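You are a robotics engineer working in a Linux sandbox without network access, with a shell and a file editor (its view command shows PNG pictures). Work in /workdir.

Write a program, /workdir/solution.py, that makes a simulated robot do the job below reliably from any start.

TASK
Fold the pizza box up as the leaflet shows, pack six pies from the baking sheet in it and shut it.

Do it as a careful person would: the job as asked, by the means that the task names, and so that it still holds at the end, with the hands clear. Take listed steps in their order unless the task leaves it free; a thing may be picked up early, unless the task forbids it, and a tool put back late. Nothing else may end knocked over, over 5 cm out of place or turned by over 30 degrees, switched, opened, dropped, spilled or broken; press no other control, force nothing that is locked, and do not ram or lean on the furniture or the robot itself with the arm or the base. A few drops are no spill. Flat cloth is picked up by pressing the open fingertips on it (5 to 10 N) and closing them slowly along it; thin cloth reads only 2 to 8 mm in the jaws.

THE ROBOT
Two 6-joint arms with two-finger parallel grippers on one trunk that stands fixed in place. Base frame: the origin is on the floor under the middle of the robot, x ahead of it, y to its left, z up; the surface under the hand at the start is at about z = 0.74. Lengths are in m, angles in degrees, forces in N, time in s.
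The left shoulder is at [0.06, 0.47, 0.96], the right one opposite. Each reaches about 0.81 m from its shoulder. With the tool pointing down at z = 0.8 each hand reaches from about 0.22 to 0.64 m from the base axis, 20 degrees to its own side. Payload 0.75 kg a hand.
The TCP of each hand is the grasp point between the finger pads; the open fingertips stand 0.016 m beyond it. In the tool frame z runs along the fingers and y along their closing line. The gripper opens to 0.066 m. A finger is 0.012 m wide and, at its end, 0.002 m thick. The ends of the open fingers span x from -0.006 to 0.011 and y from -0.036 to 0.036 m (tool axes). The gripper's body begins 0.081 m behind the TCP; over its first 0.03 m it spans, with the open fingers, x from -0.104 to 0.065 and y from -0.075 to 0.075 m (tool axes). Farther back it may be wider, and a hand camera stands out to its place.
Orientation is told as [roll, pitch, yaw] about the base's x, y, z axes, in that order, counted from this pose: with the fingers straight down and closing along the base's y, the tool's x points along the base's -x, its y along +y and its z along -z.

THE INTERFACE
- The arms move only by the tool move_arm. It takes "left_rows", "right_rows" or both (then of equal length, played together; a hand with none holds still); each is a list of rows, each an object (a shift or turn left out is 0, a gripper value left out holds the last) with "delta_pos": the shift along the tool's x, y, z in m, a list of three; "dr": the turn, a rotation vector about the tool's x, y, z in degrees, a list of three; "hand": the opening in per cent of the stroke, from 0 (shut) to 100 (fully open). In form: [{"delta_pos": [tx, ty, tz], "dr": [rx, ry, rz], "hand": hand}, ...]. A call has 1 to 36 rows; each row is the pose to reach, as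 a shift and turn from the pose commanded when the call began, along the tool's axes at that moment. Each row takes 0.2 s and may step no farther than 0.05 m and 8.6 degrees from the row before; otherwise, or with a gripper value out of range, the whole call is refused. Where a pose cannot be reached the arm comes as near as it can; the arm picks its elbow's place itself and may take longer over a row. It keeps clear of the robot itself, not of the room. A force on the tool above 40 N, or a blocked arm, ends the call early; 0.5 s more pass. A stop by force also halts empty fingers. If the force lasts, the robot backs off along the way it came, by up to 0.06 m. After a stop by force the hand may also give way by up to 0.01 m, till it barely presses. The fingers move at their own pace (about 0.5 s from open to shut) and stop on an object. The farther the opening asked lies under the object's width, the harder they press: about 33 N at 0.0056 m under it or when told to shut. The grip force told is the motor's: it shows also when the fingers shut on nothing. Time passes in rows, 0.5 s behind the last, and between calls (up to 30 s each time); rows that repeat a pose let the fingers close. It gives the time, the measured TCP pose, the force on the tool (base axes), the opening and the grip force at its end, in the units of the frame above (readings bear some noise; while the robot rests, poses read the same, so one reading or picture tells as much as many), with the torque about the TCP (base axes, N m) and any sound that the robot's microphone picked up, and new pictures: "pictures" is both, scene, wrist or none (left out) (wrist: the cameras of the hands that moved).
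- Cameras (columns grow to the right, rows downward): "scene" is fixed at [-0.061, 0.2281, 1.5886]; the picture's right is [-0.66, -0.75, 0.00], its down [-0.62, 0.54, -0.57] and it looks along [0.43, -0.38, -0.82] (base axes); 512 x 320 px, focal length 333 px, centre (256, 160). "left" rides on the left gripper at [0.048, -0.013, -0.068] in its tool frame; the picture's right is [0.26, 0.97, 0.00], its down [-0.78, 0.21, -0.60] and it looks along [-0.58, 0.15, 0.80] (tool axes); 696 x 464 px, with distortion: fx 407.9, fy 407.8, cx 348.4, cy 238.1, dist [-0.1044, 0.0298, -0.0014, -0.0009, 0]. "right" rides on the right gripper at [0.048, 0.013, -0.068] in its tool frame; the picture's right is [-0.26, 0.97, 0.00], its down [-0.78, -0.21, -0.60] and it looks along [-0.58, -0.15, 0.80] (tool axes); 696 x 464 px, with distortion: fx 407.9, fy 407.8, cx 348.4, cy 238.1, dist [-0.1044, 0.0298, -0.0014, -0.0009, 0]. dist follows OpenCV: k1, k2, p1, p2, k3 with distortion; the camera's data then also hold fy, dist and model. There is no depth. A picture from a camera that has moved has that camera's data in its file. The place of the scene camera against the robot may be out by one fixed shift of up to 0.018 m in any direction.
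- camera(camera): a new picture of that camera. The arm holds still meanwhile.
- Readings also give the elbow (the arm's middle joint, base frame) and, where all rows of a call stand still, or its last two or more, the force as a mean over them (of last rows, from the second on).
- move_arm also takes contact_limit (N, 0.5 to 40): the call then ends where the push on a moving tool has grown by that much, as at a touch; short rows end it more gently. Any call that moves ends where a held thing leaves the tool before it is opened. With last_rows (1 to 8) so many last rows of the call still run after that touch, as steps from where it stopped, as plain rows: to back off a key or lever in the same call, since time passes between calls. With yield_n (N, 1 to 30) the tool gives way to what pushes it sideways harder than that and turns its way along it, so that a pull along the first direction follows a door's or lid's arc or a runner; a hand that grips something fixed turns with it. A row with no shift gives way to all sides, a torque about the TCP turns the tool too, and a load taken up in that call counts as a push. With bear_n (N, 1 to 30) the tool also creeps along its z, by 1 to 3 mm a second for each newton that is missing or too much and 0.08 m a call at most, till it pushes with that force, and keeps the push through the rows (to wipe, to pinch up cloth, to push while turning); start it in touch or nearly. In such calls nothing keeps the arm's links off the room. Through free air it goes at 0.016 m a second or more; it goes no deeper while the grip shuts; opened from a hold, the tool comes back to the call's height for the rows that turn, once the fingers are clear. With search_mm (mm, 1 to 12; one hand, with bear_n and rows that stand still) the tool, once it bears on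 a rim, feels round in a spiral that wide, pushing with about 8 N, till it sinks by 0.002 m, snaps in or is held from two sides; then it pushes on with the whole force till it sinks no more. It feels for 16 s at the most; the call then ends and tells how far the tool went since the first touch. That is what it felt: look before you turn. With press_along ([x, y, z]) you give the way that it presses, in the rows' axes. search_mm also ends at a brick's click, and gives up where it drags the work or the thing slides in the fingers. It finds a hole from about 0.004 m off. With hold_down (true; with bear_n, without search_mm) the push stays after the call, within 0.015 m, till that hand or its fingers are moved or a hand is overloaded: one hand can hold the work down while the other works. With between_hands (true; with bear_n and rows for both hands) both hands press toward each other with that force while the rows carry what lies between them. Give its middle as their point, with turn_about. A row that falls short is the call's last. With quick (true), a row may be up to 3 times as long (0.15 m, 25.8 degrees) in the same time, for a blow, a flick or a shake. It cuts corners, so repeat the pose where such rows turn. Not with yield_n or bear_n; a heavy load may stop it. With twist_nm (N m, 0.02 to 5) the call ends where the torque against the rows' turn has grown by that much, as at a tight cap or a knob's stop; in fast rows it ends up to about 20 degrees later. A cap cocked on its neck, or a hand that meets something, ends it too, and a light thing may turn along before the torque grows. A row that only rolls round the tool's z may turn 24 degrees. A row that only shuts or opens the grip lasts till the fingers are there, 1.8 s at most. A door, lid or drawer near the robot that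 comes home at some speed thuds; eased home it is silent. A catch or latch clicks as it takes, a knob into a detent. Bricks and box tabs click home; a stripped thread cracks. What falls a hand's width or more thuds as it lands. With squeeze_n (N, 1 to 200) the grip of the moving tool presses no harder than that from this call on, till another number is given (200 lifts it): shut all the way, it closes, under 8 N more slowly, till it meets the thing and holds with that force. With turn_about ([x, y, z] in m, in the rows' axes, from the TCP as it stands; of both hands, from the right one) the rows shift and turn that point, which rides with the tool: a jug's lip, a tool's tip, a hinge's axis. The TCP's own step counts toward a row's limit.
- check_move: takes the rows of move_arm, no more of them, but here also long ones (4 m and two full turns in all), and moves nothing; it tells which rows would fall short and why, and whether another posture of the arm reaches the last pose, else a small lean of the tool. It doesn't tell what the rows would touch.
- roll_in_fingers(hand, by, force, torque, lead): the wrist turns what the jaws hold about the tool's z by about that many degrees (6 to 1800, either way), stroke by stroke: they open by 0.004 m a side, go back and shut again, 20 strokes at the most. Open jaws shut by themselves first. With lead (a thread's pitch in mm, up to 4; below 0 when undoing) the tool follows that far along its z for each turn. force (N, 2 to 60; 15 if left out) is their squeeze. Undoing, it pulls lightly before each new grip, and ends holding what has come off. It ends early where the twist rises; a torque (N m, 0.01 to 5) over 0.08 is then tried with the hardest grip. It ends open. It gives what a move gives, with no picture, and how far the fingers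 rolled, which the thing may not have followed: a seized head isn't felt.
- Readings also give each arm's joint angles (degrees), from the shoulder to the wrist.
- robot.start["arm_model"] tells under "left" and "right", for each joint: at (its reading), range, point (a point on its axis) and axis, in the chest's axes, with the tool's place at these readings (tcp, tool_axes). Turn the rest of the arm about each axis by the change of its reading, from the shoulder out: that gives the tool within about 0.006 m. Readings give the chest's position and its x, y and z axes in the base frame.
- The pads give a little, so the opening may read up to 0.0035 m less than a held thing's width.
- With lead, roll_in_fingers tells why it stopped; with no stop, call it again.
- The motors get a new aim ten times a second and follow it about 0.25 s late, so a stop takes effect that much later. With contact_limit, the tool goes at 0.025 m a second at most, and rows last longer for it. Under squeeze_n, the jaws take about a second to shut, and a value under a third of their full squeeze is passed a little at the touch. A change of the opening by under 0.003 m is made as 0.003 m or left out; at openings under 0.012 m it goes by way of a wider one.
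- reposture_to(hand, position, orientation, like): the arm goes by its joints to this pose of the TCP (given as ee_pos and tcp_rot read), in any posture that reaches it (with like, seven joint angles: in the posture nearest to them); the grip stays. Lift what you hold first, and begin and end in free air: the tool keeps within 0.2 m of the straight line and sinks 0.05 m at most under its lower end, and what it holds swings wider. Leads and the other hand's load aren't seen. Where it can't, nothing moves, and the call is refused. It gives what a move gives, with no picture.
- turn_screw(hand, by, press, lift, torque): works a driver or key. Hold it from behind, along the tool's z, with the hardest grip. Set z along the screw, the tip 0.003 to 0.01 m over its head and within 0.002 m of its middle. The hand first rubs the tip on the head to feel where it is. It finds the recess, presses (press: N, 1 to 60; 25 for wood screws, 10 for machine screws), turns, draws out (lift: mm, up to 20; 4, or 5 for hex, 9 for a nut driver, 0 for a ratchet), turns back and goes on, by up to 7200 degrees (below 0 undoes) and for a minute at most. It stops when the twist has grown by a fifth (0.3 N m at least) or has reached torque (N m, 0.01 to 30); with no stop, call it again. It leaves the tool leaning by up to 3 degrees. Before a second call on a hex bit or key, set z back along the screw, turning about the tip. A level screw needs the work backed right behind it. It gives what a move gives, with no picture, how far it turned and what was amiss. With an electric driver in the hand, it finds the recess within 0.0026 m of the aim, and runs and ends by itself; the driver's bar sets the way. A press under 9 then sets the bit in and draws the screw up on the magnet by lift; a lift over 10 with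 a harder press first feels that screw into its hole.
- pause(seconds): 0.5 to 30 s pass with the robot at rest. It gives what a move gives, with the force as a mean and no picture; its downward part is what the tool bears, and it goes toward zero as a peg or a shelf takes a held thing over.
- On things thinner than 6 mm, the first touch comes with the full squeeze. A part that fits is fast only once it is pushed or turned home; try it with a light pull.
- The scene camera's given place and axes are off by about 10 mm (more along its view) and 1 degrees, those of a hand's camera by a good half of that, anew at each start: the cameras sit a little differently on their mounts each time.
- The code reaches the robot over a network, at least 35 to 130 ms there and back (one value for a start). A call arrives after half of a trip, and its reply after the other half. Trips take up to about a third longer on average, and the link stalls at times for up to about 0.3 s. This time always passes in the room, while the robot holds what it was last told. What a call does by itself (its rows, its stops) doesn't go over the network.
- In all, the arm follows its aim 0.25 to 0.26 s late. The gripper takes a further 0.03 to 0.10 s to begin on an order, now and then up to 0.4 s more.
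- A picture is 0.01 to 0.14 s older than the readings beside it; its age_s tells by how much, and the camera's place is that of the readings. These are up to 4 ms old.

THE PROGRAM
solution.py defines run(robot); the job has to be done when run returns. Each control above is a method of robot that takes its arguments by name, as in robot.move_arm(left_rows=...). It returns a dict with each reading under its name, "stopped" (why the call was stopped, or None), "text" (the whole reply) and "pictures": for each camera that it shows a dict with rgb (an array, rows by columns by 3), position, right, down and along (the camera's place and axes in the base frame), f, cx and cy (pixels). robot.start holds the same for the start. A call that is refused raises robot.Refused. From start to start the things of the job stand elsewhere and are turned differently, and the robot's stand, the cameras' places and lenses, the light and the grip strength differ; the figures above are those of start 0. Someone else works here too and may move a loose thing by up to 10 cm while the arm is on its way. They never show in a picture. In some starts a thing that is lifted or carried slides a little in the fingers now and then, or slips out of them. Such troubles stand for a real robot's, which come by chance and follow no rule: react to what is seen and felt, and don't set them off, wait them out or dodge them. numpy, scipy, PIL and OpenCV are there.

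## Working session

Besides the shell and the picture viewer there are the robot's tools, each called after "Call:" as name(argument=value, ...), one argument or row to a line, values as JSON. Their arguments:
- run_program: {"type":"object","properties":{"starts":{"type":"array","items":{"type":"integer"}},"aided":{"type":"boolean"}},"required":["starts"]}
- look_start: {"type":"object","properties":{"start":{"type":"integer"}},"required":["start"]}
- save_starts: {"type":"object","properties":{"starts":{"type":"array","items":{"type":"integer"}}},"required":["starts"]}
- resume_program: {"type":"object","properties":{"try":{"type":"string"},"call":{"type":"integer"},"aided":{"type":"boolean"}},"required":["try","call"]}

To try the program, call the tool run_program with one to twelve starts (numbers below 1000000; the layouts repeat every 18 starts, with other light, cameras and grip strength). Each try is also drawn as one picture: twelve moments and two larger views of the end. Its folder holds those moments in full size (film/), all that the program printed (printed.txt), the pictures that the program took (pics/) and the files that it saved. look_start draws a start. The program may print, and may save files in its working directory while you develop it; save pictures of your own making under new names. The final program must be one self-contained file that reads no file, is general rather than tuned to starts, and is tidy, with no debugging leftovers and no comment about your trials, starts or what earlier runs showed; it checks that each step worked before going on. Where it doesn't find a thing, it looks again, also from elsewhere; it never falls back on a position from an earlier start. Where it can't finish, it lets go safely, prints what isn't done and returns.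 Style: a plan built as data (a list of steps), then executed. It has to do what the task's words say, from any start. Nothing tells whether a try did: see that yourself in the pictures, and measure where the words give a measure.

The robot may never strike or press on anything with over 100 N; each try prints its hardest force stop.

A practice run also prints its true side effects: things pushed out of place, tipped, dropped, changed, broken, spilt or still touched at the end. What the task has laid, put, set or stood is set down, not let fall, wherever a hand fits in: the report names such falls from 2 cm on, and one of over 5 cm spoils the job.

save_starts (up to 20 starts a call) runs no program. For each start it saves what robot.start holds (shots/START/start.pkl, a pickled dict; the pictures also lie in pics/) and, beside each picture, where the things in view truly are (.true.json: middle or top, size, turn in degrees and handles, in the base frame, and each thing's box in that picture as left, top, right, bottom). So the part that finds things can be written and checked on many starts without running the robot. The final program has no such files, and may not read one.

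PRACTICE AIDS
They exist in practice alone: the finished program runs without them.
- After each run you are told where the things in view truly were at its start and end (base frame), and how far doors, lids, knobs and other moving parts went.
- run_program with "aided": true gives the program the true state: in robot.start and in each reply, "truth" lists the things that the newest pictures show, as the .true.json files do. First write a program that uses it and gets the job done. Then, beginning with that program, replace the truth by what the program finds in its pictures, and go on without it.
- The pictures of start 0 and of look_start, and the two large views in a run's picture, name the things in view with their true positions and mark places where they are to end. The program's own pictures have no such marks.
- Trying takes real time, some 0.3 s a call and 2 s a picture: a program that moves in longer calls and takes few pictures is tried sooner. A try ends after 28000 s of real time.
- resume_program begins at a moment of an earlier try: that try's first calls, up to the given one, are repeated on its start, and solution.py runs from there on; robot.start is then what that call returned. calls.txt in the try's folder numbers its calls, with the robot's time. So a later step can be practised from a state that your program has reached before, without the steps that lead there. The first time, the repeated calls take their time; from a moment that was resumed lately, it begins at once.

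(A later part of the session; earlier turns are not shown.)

Call:
resume_program(
  try="061_start0",
  call=786,
  aided=true,
)

```text
start 0: the program ran to its end; ended at 1744 s after 30 calls; force stops 0; side effects: none; picture: runs/062_start0/film.png
truly, at the start (base frame, m): pizza box middle [0.368, -0.277, 0.741], turned 178.0 degrees; pie middle [0.316, 0.184, 0.755], turned -74.0 degrees; pizza box inside top [0.368, -0.279, 0.743], turned 178.0 degrees; pie middle [0.413, 0.118, 0.755], turned 138.0 degrees; pie middle [0.479, 0.215, 0.755], turned -148.0 degrees; pie middle [0.331, 0.102, 0.755], turned 175.0 degrees; pie middle [0.494, 0.134, 0.755], turned 101.0 degrees; pie middle [0.397, 0.2, 0.755], turned -111.0 degrees; baking sheet middle [0.405, 0.159, 0.744], turned 101.0 degrees; pizza box front wall middle [0.373, -0.145, 0.741], turned to -0.0 degrees (shut 90.0, open 0.0); pizza box wall top middle [0.374, -0.116, 0.741], turned to -0.0 degrees (shut 90.0, open 0.0); pizza box right front ear middle [0.246, -0.14, 0.741], turned to -0.0 degrees (shut 90.0, open 0.0); pizza box inner wall middle [0.375, -0.088, 0.741], turned to 0.0 degrees (shut 90.0, open 0.0); pizza box right side middle [0.241, -0.273, 0.741], turned to 0.0 degrees (shut 90.0, open 0.0); pizza box left front ear middle [0.5, -0.149, 0.741], turned to -0.0 degrees (shut 90.0, open 0.0); pizza box left side middle [0.495, -0.281, 0.741], turned to 0.0 degrees (shut 90.0, open 0.0)
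truly, at the end (base frame, m): pizza box middle [0.399, -0.25, 0.741], turned -179.0 degrees; pie middle [0.316, 0.184, 0.755], turned -74.0 degrees; pizza box inside top [0.399, -0.252, 0.743], turned -179.0 degrees; pie middle [0.413, 0.118, 0.755], turned 138.0 degrees; pie middle [0.479, 0.215, 0.755], turned -148.0 degrees; pie middle [0.331, 0.102, 0.755], turned 175.0 degrees; pie middle [0.494, 0.134, 0.755], turned 101.0 degrees; pie middle [0.397, 0.2, 0.755], turned -111.0 degrees; pizza box wall top middle [0.397, -0.147, 0.793], turned to 81.9 degrees (shut 90.0, open 0.0); pizza box inner wall middle [0.397, -0.151, 0.768], turned to 97.2 degrees (shut 90.0, open 0.0); pizza box front wall middle [0.397, -0.144, 0.767], turned to 89.5 degrees (shut 90.0, open 0.0); pizza box lid flap middle [0.4, -0.314, 0.966], turned to 103.2 degrees (shut 90.0, open 0.0); pizza box right side middle [0.298, -0.252, 0.767], turned to 90.5 degrees (shut 90.0, open 0.0); pizza box left side middle [0.5, -0.249, 0.767], turned to 91.5 degrees (shut 90.0, open 0.0); pizza box right lid wing middle [0.307, -0.342, 0.877], turned to 102.1 degrees (shut 90.0, open 0.0); pizza box lid middle [0.4, -0.361, 0.879], turned to 55.1 degrees (shut 90.0, open 0.0)
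truly, parts that move: pizza box front wall turns from 90 (shut) to 0 (open) degrees: -0 at the start, -0 to 89.5 on the way, 89.5 at the end; pizza box wall top turns from 90 (shut) to 0 (open) degrees: -0 at the start, -0 to 81.9 on the way, 81.9 at the end; pizza box right front ear turns from 90 (shut) to 0 (open) degrees: -0 at the start, -0 to -0 on the way, -0 at the end; pizza box inner wall turns from 90 (shut) to 0 (open) degrees: 0 at the start, 0 to 97.6 on the way, 97.2 at the end; pizza box right side turns from 90 (shut) to 0 (open) degrees: 0 at the start, 0 to 90.8 on the way, 90.5 at the end; pizza box left front ear turns from 90 (shut) to 0 (open) degrees: -0 at the start, -0 to -0 on the way, -0 at the end; pizza box left side turns from 90 (shut) to 0 (open) degrees: 0 at the start, 0 to 91.5 on the way, 91.5 at the end; pizza box lid flap turns from 90 (shut) to 0 (open) degrees: 102.5 at the start, 58.4 to 112.3 on the way, 103.2 at the end
== pre @ 786
== push_lid [(15, 15, 176), (25, 22, 176), (40, 28, 176)] True @ 787
   (40, 28, 176) tip [   1. -220.  196.] F [ 6. -2. -0.] w0 x=397 y=-237 yaw=0 tilt=0 lid=31 flap=103 far wing=99 near wing=102 
== push_lid [(55, 35, 176), (70, 45, 178)] @ 791
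   (70, 45, 178) tip [  1. -53. 211.] F [-4. -3. -1.] w0 x=398 y=-237 yaw=0 tilt=0 back=68 lid=47 flap=103 far wing=99 near wing=102 
== free_box @ 793
== push_lid [(80, 55, 180), (86, 66, 180), (87, 74, 180)] @ 797
   (87, 74, 180) tip [  1.  60. 115.] F [-5. -4.  1.] w0 x=400 y=-240 yaw=1 tilt=0 back=91 lid=70 flap=103 far wing=99 near wing=102 
== push_lid [(87, 79, 180)] @ 799
   (87, 79, 180) tip [-0. 64. 97.] F [ 1. -0.  3.] w0 x=400 y=-240 yaw=1 tilt=0 lid=75 flap=102 far wing=99 near wing=102 
== push_lid [(87, 83, 180)] @ 801
   (87, 83, 180) tip [-0. 67. 85.] F [-2. -3.  2.] w0 x=400 y=-240 yaw=1 tilt=0 lid=79 flap=102 far wing=99 near wing=102 
== push_lid [(89, 88, 180)] @ 803
   (89, 88, 180) tip [-0. 72. 66.] F [-1. -2.  4.] w0 x=400 y=-240 yaw=1 tilt=0 lid=86 flap=102 far wing=99 near wing=102 
== final @ 805
   4 tip [-1. 72. 53.] F [0. 1. 3.] w0 x=400 y=-240 yaw=1 tilt=0 lid=90 flap=102 far wing=99 near wing=102 
   8 tip [-2. 72. 47.] F [ 1.  1. 14.] w0 x=400 y=-240 yaw=1 tilt=0 lid=91 flap=103 far wing=99 near wing=102 
   eased tip [-5. 69. 48.] F [ 1.  1. -4.] w0 x=400 y=-241 yaw=1 tilt=0 lid=92 flap=102 far wing=99 
   up tip [ -5.  73. 145.] F [ 2.  1. -4.] w0 x=400 y=-241 yaw=1 tilt=0 lid=61 flap=102 far wing=99 near wing=102 
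   later tip [ -6.  76. 149.] F [ 2.  3. -2.] w66 x=399 y=-250 yaw=1 tilt=0 lid=55 flap=103 near wing=102 
== end @ 816
```

```bash
cd /workdir; ls; ls exp src dev
```

```text
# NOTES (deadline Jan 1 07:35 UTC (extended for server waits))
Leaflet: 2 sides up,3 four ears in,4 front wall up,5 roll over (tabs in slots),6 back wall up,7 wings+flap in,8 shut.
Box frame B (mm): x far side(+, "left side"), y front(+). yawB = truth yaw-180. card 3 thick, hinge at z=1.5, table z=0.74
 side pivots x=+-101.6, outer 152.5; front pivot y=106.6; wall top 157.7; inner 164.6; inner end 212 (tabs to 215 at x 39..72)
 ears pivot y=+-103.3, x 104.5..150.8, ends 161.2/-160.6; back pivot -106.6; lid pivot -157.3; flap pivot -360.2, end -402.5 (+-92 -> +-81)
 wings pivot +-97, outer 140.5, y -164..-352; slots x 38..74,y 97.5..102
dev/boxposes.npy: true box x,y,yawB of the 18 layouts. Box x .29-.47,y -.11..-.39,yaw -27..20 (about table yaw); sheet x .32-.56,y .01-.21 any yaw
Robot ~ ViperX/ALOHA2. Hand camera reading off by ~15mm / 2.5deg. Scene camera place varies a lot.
Arm FK at q=0 (right): waist z at (.06,-.47), shoulder z=.96 axis y, elbow +(.0595,0,.3) axis y, roll z, wrist pitch at +.3 (y), roll z, TCP +.2; tool axes = identity. left: mirrored (axes 0,3,5 negated)
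Hand cam mount truly off by up to 13 mm (calibrate from fingertips in picture); joint offsets up to 5 deg; offsets-only model leaves ~1.2mm/0.2deg.
dev/flat.py: outline of blank + edge fit (works). runs/003_start{0,7,2}/log.pkl: calibration pictures (last 4: opening 75,50,25,0)
build.sh
dev
exp
pics
runs
shots
solution.py
src
start0
dev:
L0.pkl
base0.py
base1.py
base2.py
boxposes.npy
cal0.pkl
cal2.pkl
cal7.pkl
design.py
fake.py
fing.py
fing2.py
flat.py
geo.py
hy.py
hy2.py
kin.py
lag.py
lay.py
lib.py
log.py
outl.py
sweep.py
t1.py
t2.py
t3.py
top.py
tr.py
vis0.py
vt.py

exp:
cal.py
e1.py
e2.py

src:
a_arm.py
b_box.py
c_cal.py
d_job.py
z_dev.py
```

```bash
cd /workdir; wc -l src/*; cat src/a_arm.py
```

```text
  303 src/a_arm.py
  262 src/b_box.py
  103 src/c_cal.py
  345 src/d_job.py
   66 src/z_dev.py
 1079 total
"""Fold a pizza box as its leaflet shows, pack six pies in it and shut it."""
import cv2
import numpy as np
from scipy.ndimage import gaussian_filter1d, map_coordinates, minimum_filter1d
from scipy.optimize import least_squares
from scipy.spatial.transform import Rotation as Rot

# ------------------------------------------------------------------ geometry
# Lengths are in mm, angles in degrees, forces in N; poses are 4 x 4 matrices.

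X, Y, Z = np.eye(3)
inv, norm = np.linalg.inv, np.linalg.norm


def rot(axis, degrees):
    t = np.radians(degrees)
    k = np.array([[0, -axis[2], axis[1]], [axis[2], 0, -axis[0]], [-axis[1], axis[0], 0]])
    return np.eye(3) + np.sin(t) * k + (1 - np.cos(t)) * k @ k


def pose(rotation=None, place=(0, 0, 0)):
    T = np.eye(4)
    T[:3, 3] = place
    if rotation is not None:
        T[:3, :3] = rotation
    return T


def shift(x=0., y=0., z=0.):
    return pose(place=(x, y, z))


def turn(axis, degrees):
    return pose(rot(axis, degrees))


def about(point, axis, degrees):
    return shift(*point) @ turn(axis, degrees) @ shift(*-point)


def ramp(count):
    return np.arange(1, count + 1) / count


def rotvec(rotation):
    return Rot.from_matrix(rotation[:3, :3]).as_rotvec(degrees=True)


def twist(v):
    return pose(Rot.from_rotvec(v[:3], degrees=True).as_matrix(), v[3:])


def carry(T, points):
    return np.asarray(points, float) @ T[:3, :3].T + T[:3, 3]


def between(A, B, t):
    turned = Rot.from_rotvec(t * rotvec(A[:3, :3].T @ B[:3, :3]), degrees=True).as_matrix()
    return pose(A[:3, :3] @ turned, A[:3, 3] + t * (B[:3, 3] - A[:3, 3]))


def apart(A, B):
    return norm(A[:3, 3] - B[:3, 3]), norm(rotvec(A[:3, :3].T @ B[:3, :3]))


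def yaw_of(T):
    return np.degrees(np.arctan2(T[1, 0], T[0, 0]))


def wrap(degrees):
    return (degrees + 180) % 360 - 180


def unit(v):
    return v / np.maximum(norm(v, axis=-1, keepdims=True), 1e-9)


class Trouble(Exception):
    """A step did not come out as it should."""


# ------------------------------------------------------------------ the arms

DOWN = pose(np.diag([-1., 1, -1]))      # fingers down, closing along y, camera looking along +x
TIP = shift(3.5, 0, 16)                 # the point between the fingertips, in the tool frame
STROKE = 66.
STILL = (np.eye(4), None)               # a step that moves neither hand nor fingers
JOINTS = [0, 1, 3, 4, 5, 6]
STIFFNESS = np.array([2.5, 4.6, 3.8, .9, 1.4, .2])      # N m per degree


def hand_at(x, y, z, yaw=0., pitch=0., roll=0.):
    return shift(x, y, z) @ turn(Z, yaw) @ turn(Y, pitch) @ turn(X, roll) @ DOWN


class Arm:
    """One arm. Poses are those of the point between its fingertips."""

    def __init__(self, robot, side):
        self.robot, self.side = robot, side
        model, chest = robot.start['arm_model'][side], np.array([0, 0, 960.])
        self.axes = unit(np.array(model['axis'], float)[JOINTS])
        self.points = np.array(model['point'])[JOINTS] * 1000 + chest
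        self.at = np.array(model['at'])[JOINTS]
        self.range = np.array(model['range'])[JOINTS]
        tool = Rot.from_matrix(np.array(model['tool_axes']).T).as_matrix()
        self.tip = pose(tool, np.array(model['tcp']) * 1000 + chest) @ TIP
        self.offsets = np.zeros(6)      # true joint angles less their readings
        self.read(robot.start)
        shot = robot.start['pictures'][side]
        lens = Rot.from_matrix(np.c_[shot['right'], shot['down'], shot['along']]).as_matrix()
        self.mount = inv(self.pose) @ pose(lens, np.array(shot['position']) * 1000)     # camera on the hand
        self.white = np.ones(3)         # how this camera sees grey
        self.command, self.aim = self.q.copy(), self.q.copy()
        self.sense, self.bias, self.lead = np.zeros(6), np.zeros(6), np.zeros(6)
        self.band = np.array([.16, .7, .4, .12, .25, .14])      # dead band of each joint
        self.doubt = np.array([np.diag([.09, (.3 * b) ** 2]) for b in self.band])

    def forward(self, q, jacobian=False):
        R, t, points, axes = np.eye(3), np.zeros(3), [], []
        for axis, point, angle in zip(self.axes, self.points, q - self.at):
            points.append(R @ point + t)
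            axes.append(R @ axis)
            r = rot(axis, angle)
            t, R = t + R @ (point - r @ point), R @ r
        T = pose(R, t) @ self.tip
        if not jacobian:
            return T
        return T, np.r_[np.cross(axes, T[:3, 3] - np.array(points)).T / 1000, np.array(axes).T]

    def inverse(self, T, q):
        for _ in range(40):
            U, J = self.forward(q, True)
            error = np.r_[(T[:3, 3] - U[:3, 3]) / 1000, np.radians(rotvec(T[:3, :3] @ U[:3, :3].T))]
            if abs(error).max() < 1e-5:
                break
            step = np.degrees(np.linalg.solve(J.T @ J + 1e-5 * np.eye(6), J.T @ error))
            q = q + step * min(1, 20 / abs(step).max())
        return q

    def posture(self, T):
        """The elbow-up joint angles for a pose, or None where it is out of reach."""
        mirror = 1 if self.side == 'right' else -1
        waist = np.degrees(np.arctan2(*(T[:2, 3] - self.points[0, :2])[::-1]))
        q = self.inverse(T, np.array([mirror * waist, 20, 90, 0, 70, mirror * wrap(waist - yaw_of(T @ DOWN))]))
        read = q - self.offsets
        free = (read > self.range[:, 0] + 3).all() and (read < self.range[:, 1] - 3).all() and q[2] > 24
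        return q if free and apart(self.forward(q), T)[0] < .5 else None

    def read(self, reply):
        side = self.side
        tool = Rot.from_euler('xyz', reply[side + '_tcp_rot'], degrees=True).as_matrix() @ DOWN[:3, :3]
        T = pose(tool, np.array(reply[side + '_ee_pos']) * 1000) @ TIP
        self.q = self.inverse(T, np.array(reply[side + '_joint angles'])[JOINTS])
        self.width, self.grip = reply[side + '_gripper_width'] * 1000, reply[side + '_grip_force']
        self.force, self.reply = np.array(reply[side + '_force']), reply
        self.short = 'out of reach' in reply.get('text', '')
        if reply.get('stopped'):
            self.lead = np.zeros(6)

    @property
    def pose(self):
        return self.forward(self.q + self.offsets)

    @property
    def goal(self):
        return self.forward(self.aim + self.offsets)

    def send(self, commands, widths, **options):
        """Play joint commands as rows. False if the robot stopped on the way."""
        for first in range(0, len(commands), 36):
            back, rows = TIP @ inv(self.forward(self.command)), []
            for q, width in zip(commands[first:first + 36], widths[first:first + 36]):
                D = back @ self.forward(q) @ inv(TIP)
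                rows.append({'delta_pos': (D[:3, 3] / 1000).tolist(), 'dr': rotvec(D).tolist()})
                if width is not None:
                    rows[-1]['hand'] = float(np.clip(100 * width / STROKE, 0, 100))
            self.read(self.robot.move_arm(**{self.side + '_rows': rows}, **options))
            self.command = q
            if self.reply['stopped'] or self.short:
                self.command, self.aim = self.q.copy(), self.q.copy()
                return False
        return True

    def follow(self, stops, step=25., angle=6., **options):
        """Go through stops (pose, opening, force that the fingertips exert), allowing for give and friction."""
        A, commands, widths = self.goal, [], []
        for T, width, force in stops:
            far, turned = apart(A, T)
            count = int(max(far / step, turned / angle)) + 1
            for i in range(count):
                q = self.inverse(between(A, T, (i + 1) / count), self.aim + self.offsets) - self.offsets
                self.sense = np.clip(self.sense + (q - self.aim) / .06, -1, 1)
                self.aim = q
                give = 0 if force is None else self.forward(q, True)[1][:len(force)].T @ force / STIFFNESS
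                command = q + self.bias + self.band * self.sense + give
                before = commands[-1] if commands else self.command
                far, turned = apart(self.forward(before) @ inv(TIP), self.forward(command) @ inv(TIP))
                parts = int(max(far / 45, turned / 8)) + 1
                commands += [before + (command - before) * (k + 1) / parts for k in range(parts)]
                widths += [width] * parts
            A = T
        return self.send(commands, widths, **options)

    def travel(self, poses, width=None, **options):
        """Go through poses in free air, and learn the joints' lag from where the arm comes to rest."""
        self.aim, start = self.q.copy(), self.q.copy()
        if not self.follow([(T, width, None) for T in poses], **options):
            return False
        for j in range(6):
            far = min(abs(self.aim[j] - start[j]), 20)
            self.doubt[j] += np.diag([.0009 + .0006 * far, .0002 * far * self.band[j]])
            if abs(self.sense[j]) == 1:
                h = np.array([1, self.sense[j]])
                gain = self.doubt[j] @ h / (h @ self.doubt[j] @ h + (.06 + .005 * far) ** 2)
                change = gain * np.clip(self.aim[j] - self.q[j], -1.5, 1.5)
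                self.bias[j] = np.clip(self.bias[j] + change[0], -1.5, 1.5)
                self.band[j] = np.clip(self.band[j] + change[1], .05, 1.3)
                self.doubt[j] -= np.outer(gain, h @ self.doubt[j])
        return True

    def settle(self, T, width=None, within=2., **options):
        for _ in range(5):
            if not self.travel([T], width, **options):
                return False
            far, turned = apart(self.pose, T)
            if far < within and turned < within * .4:
                break
        return True

    def swing(self, T):
        """Go by the joints to a pose in free air; this also makes the commanded pose known exactly."""
        q = self.posture(T)
        if q is None:
            raise Trouble('a pose is out of reach')
        q = q - self.offsets
        T = self.forward(q) @ inv(TIP)
        angles = Rot.from_matrix((T @ DOWN)[:3, :3]).as_euler('xyz', degrees=True)
        for _ in range(3):
            self.read(self.robot.reposture_to(hand=self.side, position=(T[:3, 3] / 1000).tolist(),
                                              orientation=angles.tolist(), like=np.insert(q, 2, 0).tolist()))
            if not self.reply['stopped']:
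                self.command, self.aim, self.sense, self.lead = q, self.q.copy(), np.zeros(6), np.zeros(6)
                return
        raise Trouble('the arm is blocked')

    def nudge(self, steps, **options):
        """Play steps (motion in the room, opening) from wherever the arm is told to be, also in contact."""
        tool, rows = self.pose @ inv(TIP), []
        for motion, width in steps:
            D = inv(tool) @ motion @ tool
            rows.append({'delta_pos': (D[:3, 3] / 1000).tolist(), 'dr': rotvec(D).tolist()})
            if width is not None:
                rows[-1]['hand'] = float(np.clip(100 * width / STROKE, 0, 100))
        self.read(self.robot.move_arm(**{self.side + '_rows': rows}, **options))
        return not self.reply['stopped']

    def leading(self, load, steps, axes):
        """Add to steps what the soft joints need for the fingertips to exert that load without straying."""
        J = self.forward(self.q, True)[1]
        lead = J @ (J[:3].T @ load / STIFFNESS) * np.r_[[1000 * np.radians(1)] * 3, 1, 1, 1]
        change, self.lead, tips = (lead - self.lead) * axes, lead, self.pose[:3, 3]
        parts = np.minimum(np.arange(1, len(steps) + 1) / 3, 1)[:, None] * np.roll(change, 3)
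        return [(shift(*tips) @ twist(part) @ shift(*-tips) @ motion, width) for part, (motion, width) in zip(parts, steps)]

    def bear(self, force, steps, side=np.zeros(3), **options):
        """Play steps while the hand keeps pressing down, and sideways with that force."""
        return self.nudge(self.leading(side - force * Z, steps, [1, 1, 0, 1, 1, 1]), bear_n=force, hold_down=True,
                          press_along=(-self.pose[2, :3]).tolist(), **options)

    def press(self, force, side=np.zeros(3)):
        """Come to bear with that force in stages, as the arm overshoots where it is stiff."""
        for stage in np.linspace(5, force, int(force / 6) + 1):
            self.bear(stage, [STILL] * 4, side * stage / force)

    def pivot(self, force, sign, axis, degrees, width=None):
        """Keep one fingertip pressed on its spot while the hand turns about it and the jaws go to a width."""
        goal = rot(axis, degrees) @ self.pose[:3, :3]
        for _ in range(3):
            degrees = rotvec(goal @ self.pose[:3, :3].T) @ axis
            tip, way, change = self.finger(sign), -sign * self.pose[:3, 1], 0 if width is None else width - self.width
            share = .5 + .2 * abs(way[2]) * -np.sign(change)     # a leaning hand must not lift the fingertip
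            steps = [(about(tip, axis, degrees * t) @ shift(*way * change * share * t), width and self.width + change * t)
                     for t in ramp(int(max(abs(degrees) / 3.5, abs(change) / 3.2)) + 1)]
            if self.bear(force, steps + steps[-1:], squeeze_n=200):
                return
            self.bear(.6 * force, [STILL] * 3)

    def ease(self, steps):
        """Stop pressing in the course of these steps."""
        self.nudge(self.leading(np.zeros(3), steps, 1), squeeze_n=200)

    def rise(self, height, width=None, **options):
        count = int(height / 22) + 1
        self.nudge([(shift(z=height * (i + 1) / count), width) for i in range(count)], **options)

    def finger(self, sign):
        """Where the tip of one finger is."""
        return carry(self.pose, [0, sign * self.width / 2, 0])

    def shoot(self, width=STROKE):
        self.nudge([(shift(), width)], pictures='wrist', squeeze_n=200)
        return self.reply['pictures'][self.side]
```

```bash
cd /workdir; cat src/b_box.py
```

```text
# ------------------------------------------------------------------ the box
# Box frame: on the table under the middle of the base, x to the far side, y to the front.

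def mirrored(half):
    return half + [(-x, y) for x, y in half[::-1]]


def box_panels():
    """name: (parent, way outward, distance of the crease, outline in the flat blank)"""
    panels = {
        'base': (None, Y, 0, mirrored([(101.6, 106.6), (101.6, -106.6)])),
        'front': ('base', Y, 106.6, mirrored([(102, 157.7), (102, 106.6)])),
        'top': ('front', Y, 157.7, mirrored([(98, 164.6), (98, 157.7)])),
        'lip': ('top', Y, 164.6, mirrored([(95, 212), (98, 164.6)])),
        'back': ('base', -Y, 106.6, mirrored([(102, -106.6), (102, -157.3)])),
        'lid': ('back', -Y, 157.3, mirrored([(97, -157.3), (97, -360.2)])),
        'flap': ('lid', -Y, 360.2, mirrored([(92, -360.2), (81, -402.5)]))}
    side = [(101.6, 103.3), (152.5, 103.3), (152.5, -103.3), (101.6, -103.3)]
    ear = [(104.5, 161), (141.5, 161), (150.8, 141), (150.8, 103.3), (104.5, 103.3)]
    wing = [(97, -164), (115, -174), (129, -190), (140.5, -211), (140.5, -337.5), (97, -352.5)]
    for name, s in (('far', 1), ('near', -1)):
        panels[name + ' side'] = ('base', s * X, 101.6, np.array(side) * [s, 1])
        panels[name + ' front ear'] = (name + ' side', Y, 103.3, np.array(ear) * [s, 1])
        panels[name + ' back ear'] = (name + ' side', -Y, 103.3, np.array(ear) * [s, -1])
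        panels[name + ' wing'] = ('lid', s * X, 97, np.array(wing) * [s, 1])
    return panels


class Panel:
    """A stiff piece of the card, with points along its cut edges and along its crease."""

    def __init__(self, parent, out, at, outline):
        self.parent, self.out, self.at, self.axis = parent, out, at, np.cross(out, Z)
        corners = np.c_[outline, np.zeros(len(outline))]
        self.corners, self.length = corners, (corners @ out).max() - at
        ends = np.roll(corners, -1, 0)
        self.normals = unit(np.cross(ends - corners, Z))
        self.normals *= np.sign(((corners - corners.mean(0)) * self.normals).sum(1))[:, None]
        crease = (corners @ self.axis)[abs(corners @ out - at) < .1] if parent else [0]
        self.middle = out * at + self.axis * np.mean(crease)
        spots = np.arange(min(crease) + 8, max(crease) - 7, 11)[:, None] * self.axis + out * at
        self.marks = spots + 1.5 * Z if self.length > 10 else []
        rim = [(a + (b - a) * t, n) for a, b, n in zip(corners, ends, self.normals)
               for t in np.linspace(0, 1, int(norm(b - a) / 7) + 1)[1:-1]]
        self.rim, self.outward = np.array(rim).transpose(1, 0, 2)

    def holds(self, points, margin=0.):
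        return ((points @ self.normals.T - (self.corners * self.normals).sum(1)) < margin).all(-1)


PANELS = {name: Panel(*data) for name, data in box_panels().items()}
PANELS['base'].marks = np.array([(s * x, 99.8, .5) for s in (1, -1) for x in range(43, 70, 6)])     # the slots
RIM, BACKED, MARK, FOLD = range(4)      # a cut edge against the room, one against card, a dark line, an inner corner
PLACE = ['x', 'y', 'z', 'roll', 'pitch', 'yaw']
for _name, _panel in PANELS.items():
    _joined = np.any([other.holds(_panel.rim + .5 * _panel.outward) for other in PANELS.values()], 0)
    _panel.rim, _panel.outward = _panel.rim[~_joined], _panel.outward[~_joined]


def flat_box(x, y, yaw, z=740.):
    return dict(dict.fromkeys(PLACE + list(PANELS)[1:], 0.), x=x, y=y, z=z, yaw=yaw)


def box_pose(box):
    return pose(rot(Z, box['yaw']) @ rot(Y, box['pitch']) @ rot(X, box['roll']), (box['x'], box['y'], box['z']))


def frames(box):
    """For each panel the map from the flat blank (z from the card's middle) to the room."""
    result = {'base': box_pose(box) @ shift(z=1.5)}
    for name, panel in PANELS.items():
        if panel.parent:
            R, point = rot(panel.axis, box[name]), panel.out * panel.at
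            result[name] = result[panel.parent] @ pose(R, point - R @ point)
    return result


# ------------------------------------------------------------------ seeing

def sample(image, pixels, order=1, outside=0.):
    return map_coordinates(image, [pixels[..., 1], pixels[..., 0]], order=order, cval=outside)


def finger_corners(width, height):
    """Corners of the two fingers, so far above their tips, in the hand's frame."""
    xs, ys = (-5 - .338 * height, 4.9 + .208 * height), (.09 * height, 1.9 + .426 * height)
    return np.array([[(x, s * (width / 2 + y), -height) for x in xs for y in ys] for s in (1, -1)])


def clipped(polygon, near=25.):
    """What lies in front of the camera of a polygon in its frame."""
    if polygon[:, 2].min() > near:
        return polygon
    result = []
    for a, b in zip(polygon, np.roll(polygon, -1, 0)):
        if a[2] > near:
            result.append(a)
        if (a[2] > near) != (b[2] > near):
            result.append(a + (b - a) * (near - a[2]) / (b[2] - a[2]))
    return np.array(result)


class View:
    """A hand camera's picture without distortion, sorted into card, pie, background and hidden."""

    def __init__(self, arm, shot):
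        self.arm, self.q, self.width = arm, arm.q.copy(), arm.width
        self.K = np.array([[shot['f'], 0, shot['cx']], [0, shot.get('fy', shot['f']), shot['cy']], [0, 0, 1.]])
        rgb = cv2.undistort(shot['rgb'], self.K, np.array(shot.get('dist', np.zeros(5)), float))
        self.rgb = rgb.astype(np.float32)
        self.grey = self.rgb.mean(2)
        soft = cv2.GaussianBlur(self.rgb, (0, 0), 1.)
        bright = soft.max(2)
        grain = cv2.blur(abs(self.grey - cv2.GaussianBlur(self.grey, (0, 0), 3)), (15, 15))
        table = ((grain > .03 * (cv2.blur(self.grey, (15, 15)) + 30)) & (bright > 60)
                 & (soft[..., 0] - soft[..., 2] < .2 * (soft[..., 0] + soft[..., 2] + 20)))
        if table.mean() > .08:
            arm.white = np.median(soft[table], 0) / np.median(soft[table], 0).mean()
        R, G, B = np.moveaxis(soft / arm.white, 2, 0).astype(np.float32)
        self.brown = np.minimum(G - B, .75 * (R - B))
        tint = self.brown / (G + B + 20)
        self.pie = cv2.morphologyEx(((tint > .36) & (R > G)).astype(np.uint8), cv2.MORPH_OPEN, np.ones((5, 5)))
        self.card = (tint > .085) & (R > G) & (bright > 35)
        level = np.median(bright[self.card]) if self.card.sum() > 100 else 150
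        dark = ((bright < .42 * level) & (tint < .085)).astype(np.uint8)
        hidden = cv2.morphologyEx(dark, cv2.MORPH_OPEN, np.ones((15, 15))) | self.pie
        for finger in np.concatenate([finger_corners(self.width, h) for h in (0, 55)], 1):
            outline = cv2.convexHull(self.pixels(carry(inv(arm.mount), finger)).astype(np.int32))
            cv2.fillConvexPoly(hidden, outline, 1)
        self.hidden = cv2.dilate(hidden, np.ones((9, 9)))
        votes = np.where(self.hidden, 0, np.where(self.card, 1., -1.)).astype(np.float32)
        self.votes = cv2.resize(votes, None, fx=.25, fy=.25, interpolation=cv2.INTER_AREA)
        self.locate()

    def locate(self):
        self.pose = self.arm.forward(self.q + self.arm.offsets) @ self.arm.mount
        self.back = inv(self.pose)

    def pixels(self, points):
        return (points / np.maximum(points[..., 2:], 1)) @ self.K[:2].T

    def project(self, points):
        return self.pixels(carry(self.back, points))

    def onto(self, pixels, height):
        """Where the rays through pixels meet the level plane at that height."""
        rays = np.c_[pixels, np.ones(len(pixels))] @ (self.pose[:3, :3] @ inv(self.K)).T
        return self.pose[:3, 3] + rays * (height - self.pose[2, 3]) / np.minimum(rays[:, 2:], -1e-3)

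    def overlap(self, box):
        """How well the box's silhouette covers the card in the picture: 1 at best."""
        mask = np.zeros(self.votes.shape, np.uint8)
        for name, F in frames(box).items():
            polygon = clipped(carry(self.back @ F, PANELS[name].corners))
            if len(polygon):
                cv2.fillConvexPoly(mask, np.round(self.pixels(polygon) * 4 - 6).astype(np.int32), 1, shift=4)
        return self.votes[mask > 0].sum() / (self.votes.clip(0).sum() + 1)

    def edges(self, box):
        """The box's lines in view: their panels, points in the blank, pixels, normals and kinds."""
        F, eye, parts = frames(box), self.pose[:3, 3], []
        for name, panel in PANELS.items():
            spot = carry(inv(F[name]), eye)
            face = np.sign(spot[2]) * np.where(((spot - panel.rim) * panel.outward).sum(1, keepdims=True) > 0, -1.5, 1.5)
            parts.append((name, panel.rim + face * Z, panel.outward, panel.outward * 3 + 2 * face * Z, RIM))
            if spot[2] > 0 and len(panel.marks):
                across = np.tile(panel.out, (len(panel.marks), 1))
                if name == 'base' or abs(box[name]) < 20 and name != 'lip':
                    parts.append((name, panel.marks, across, across, MARK))
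                elif 20 <= box[name] < 110 and spot[2] > 50 and carry(inv(F[panel.parent]), eye)[2] > 50:
                    parts.append((name, panel.marks + (across + .7 * Z) * box[name] / 65, across, across, FOLD))
        names, kinds = (np.concatenate([[part[k]] * len(part[1]) for part in parts]) for k in (0, 4))
        flat = np.vstack([part[1] for part in parts])
        points = np.vstack([carry(F[part[0]], part[1]) for part in parts])
        ways = np.vstack([np.cross(part[2], Z) @ F[part[0]][:3, :3].T for part in parts])
        across = unit(np.cross(ways, points - eye))
        across *= np.sign((np.vstack([part[3] @ F[part[0]][:3, :3].T for part in parts]) * across).sum(1))[:, None]
        seen = carry(self.back, points)[:, 2] > 40
        for name, panel in PANELS.items():
            start, end = carry(inv(F[name]), eye), carry(inv(F[name]), points + 2.5 * across)
            t = start[2] / np.where(start[2] == end[:, 2], 1e-9, start[2] - end[:, 2])
            hit = (t > 0) & panel.holds(start + (end - start) * t[:, None], 1.) & (names != name)
            seen &= ~(hit & (t < 1))
            kinds[hit & (kinds == RIM)] = BACKED
        pixels = self.project(points)
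        normals = unit(self.project(points + ways) - pixels)[:, ::-1] * [1, -1]
        normals *= np.sign(((self.project(points + across) - pixels) * normals).sum(1, keepdims=True))
        seen &= sample(self.hidden, pixels, 0, 1) == 0
        return names[seen], flat[seen], pixels[seen], normals[seen], kinds[seen]

    def matches(self, box, reach):
        """Pair the box's lines with lines in the picture within so many pixels of them."""
        names, flat, pixels, normals, kinds = self.edges(box)
        steps = np.arange(-reach - 4, reach + 4.1, .5)
        spots = (pixels[:, None, None] + steps[:, None, None] * normals[:, None, None]
                 + np.arange(-3, 4, 2)[:, None] * (normals[:, ::-1] * [1, -1])[:, None, None])
        free = sample(self.hidden, spots[:, :, 1], 0, 1) == 0
        brown, grey = sample(self.brown, spots).mean(2), np.log(sample(self.grey, spots).mean(2) + 10)
        fall = -gaussian_filter1d(brown, 2.5, axis=1, order=1) / (brown.max(1, keepdims=True, initial=0) + 8)
        ridge = gaussian_filter1d(grey, 4, axis=1, order=2)
        step = abs(gaussian_filter1d(grey, 3, axis=1, order=1))
        signal = np.select([kinds[:, None] == kind for kind in (RIM, MARK, FOLD)], [fall / .03, ridge / .0012, step / .012])
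        signal = np.where(minimum_filter1d(free, 13, axis=1), signal, 0)
        rows, best = np.arange(len(pixels)), signal[:, 7:-7].argmax(1) + 7
        before, peak, after = (signal[rows, best + k] for k in (-1, 0, 1))
        sought = (kinds != BACKED) & free[:, len(steps) // 2 - 8:len(steps) // 2 + 9].all(1)
        found = sought & (peak > 1) & (peak >= before) & (peak >= after) & (np.minimum(before, after) > 0)
        off = steps[best] + .25 * (before - after) / np.minimum(before + after - 2 * peak, -1e-9)
        return names[found], flat[found], (pixels + off[:, None] * normals)[found], normals[found], sought.sum()


def climb(views, box, spread, fine=.06):
    """Shift and bend the box, within about spread, till its silhouette covers the card best."""
    def score(b):
        return sum(view.overlap(b) for view in views) - 2e-4 * sum(((b[k] - box[k]) / s) ** 2 for k, s in spread.items())
    best, top, step = box, score(box), 1.
    while step > fine:
        before = top
        for key, size in spread.items():
            for sign in (1, -1):
                trial = dict(best, **{key: best[key] + sign * step * size})
                value = score(trial)
                if value > top:
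                    best, top = trial, value
                    break
        step *= 1 if top > before + 1e-4 else .5
    return best


def fit(views, box, prior, spread, reaches=(12, 6, 3, 3)):
    """Lay the box's edges on those in the pictures. Gives the box, the share that fits and the covariance."""
    keys, sizes = list(spread), np.array(list(spread.values()))
    middle = np.array([prior[k] for k in keys])
    for reach in reaches:
        pairs = [view.matches(box, reach) for view in views]

        def misses(values):
            F, result = frames(dict(box, **dict(zip(keys, values)))), []
            for view, (names, flat, pixels, normals, _) in zip(views, pairs):
                points = flat.copy()
                for name in set(names):
                    points[names == name] = carry(F[name], flat[names == name])
                result.append(((view.project(points) - pixels) * normals).sum(1))
            return np.concatenate(result)

        def residuals(values):
            scale = max(reach / 4, .8)
            far = misses(values) / scale
            return np.r_[np.sign(far) * np.sqrt(np.log1p(far ** 2)) * .7, (values - middle) / sizes]

        result = least_squares(residuals, [box[k] for k in keys], x_scale=sizes, max_nfev=12)
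        box = dict(box, **dict(zip(keys, result.x)))
    share = (abs(misses(result.x)) < 1.8).sum() / (sum(pair[4] for pair in pairs) + 5)
    return box, share, inv(result.jac.T @ result.jac)


def search(view, box, xs, ys, yaws):
    """The places on a grid where the box covers the card best."""
    trials = [dict(box, x=x, y=y, yaw=yaw) for x in xs for y in ys for yaw in yaws]
    return sorted(trials, key=view.overlap)[:-4:-1]
```

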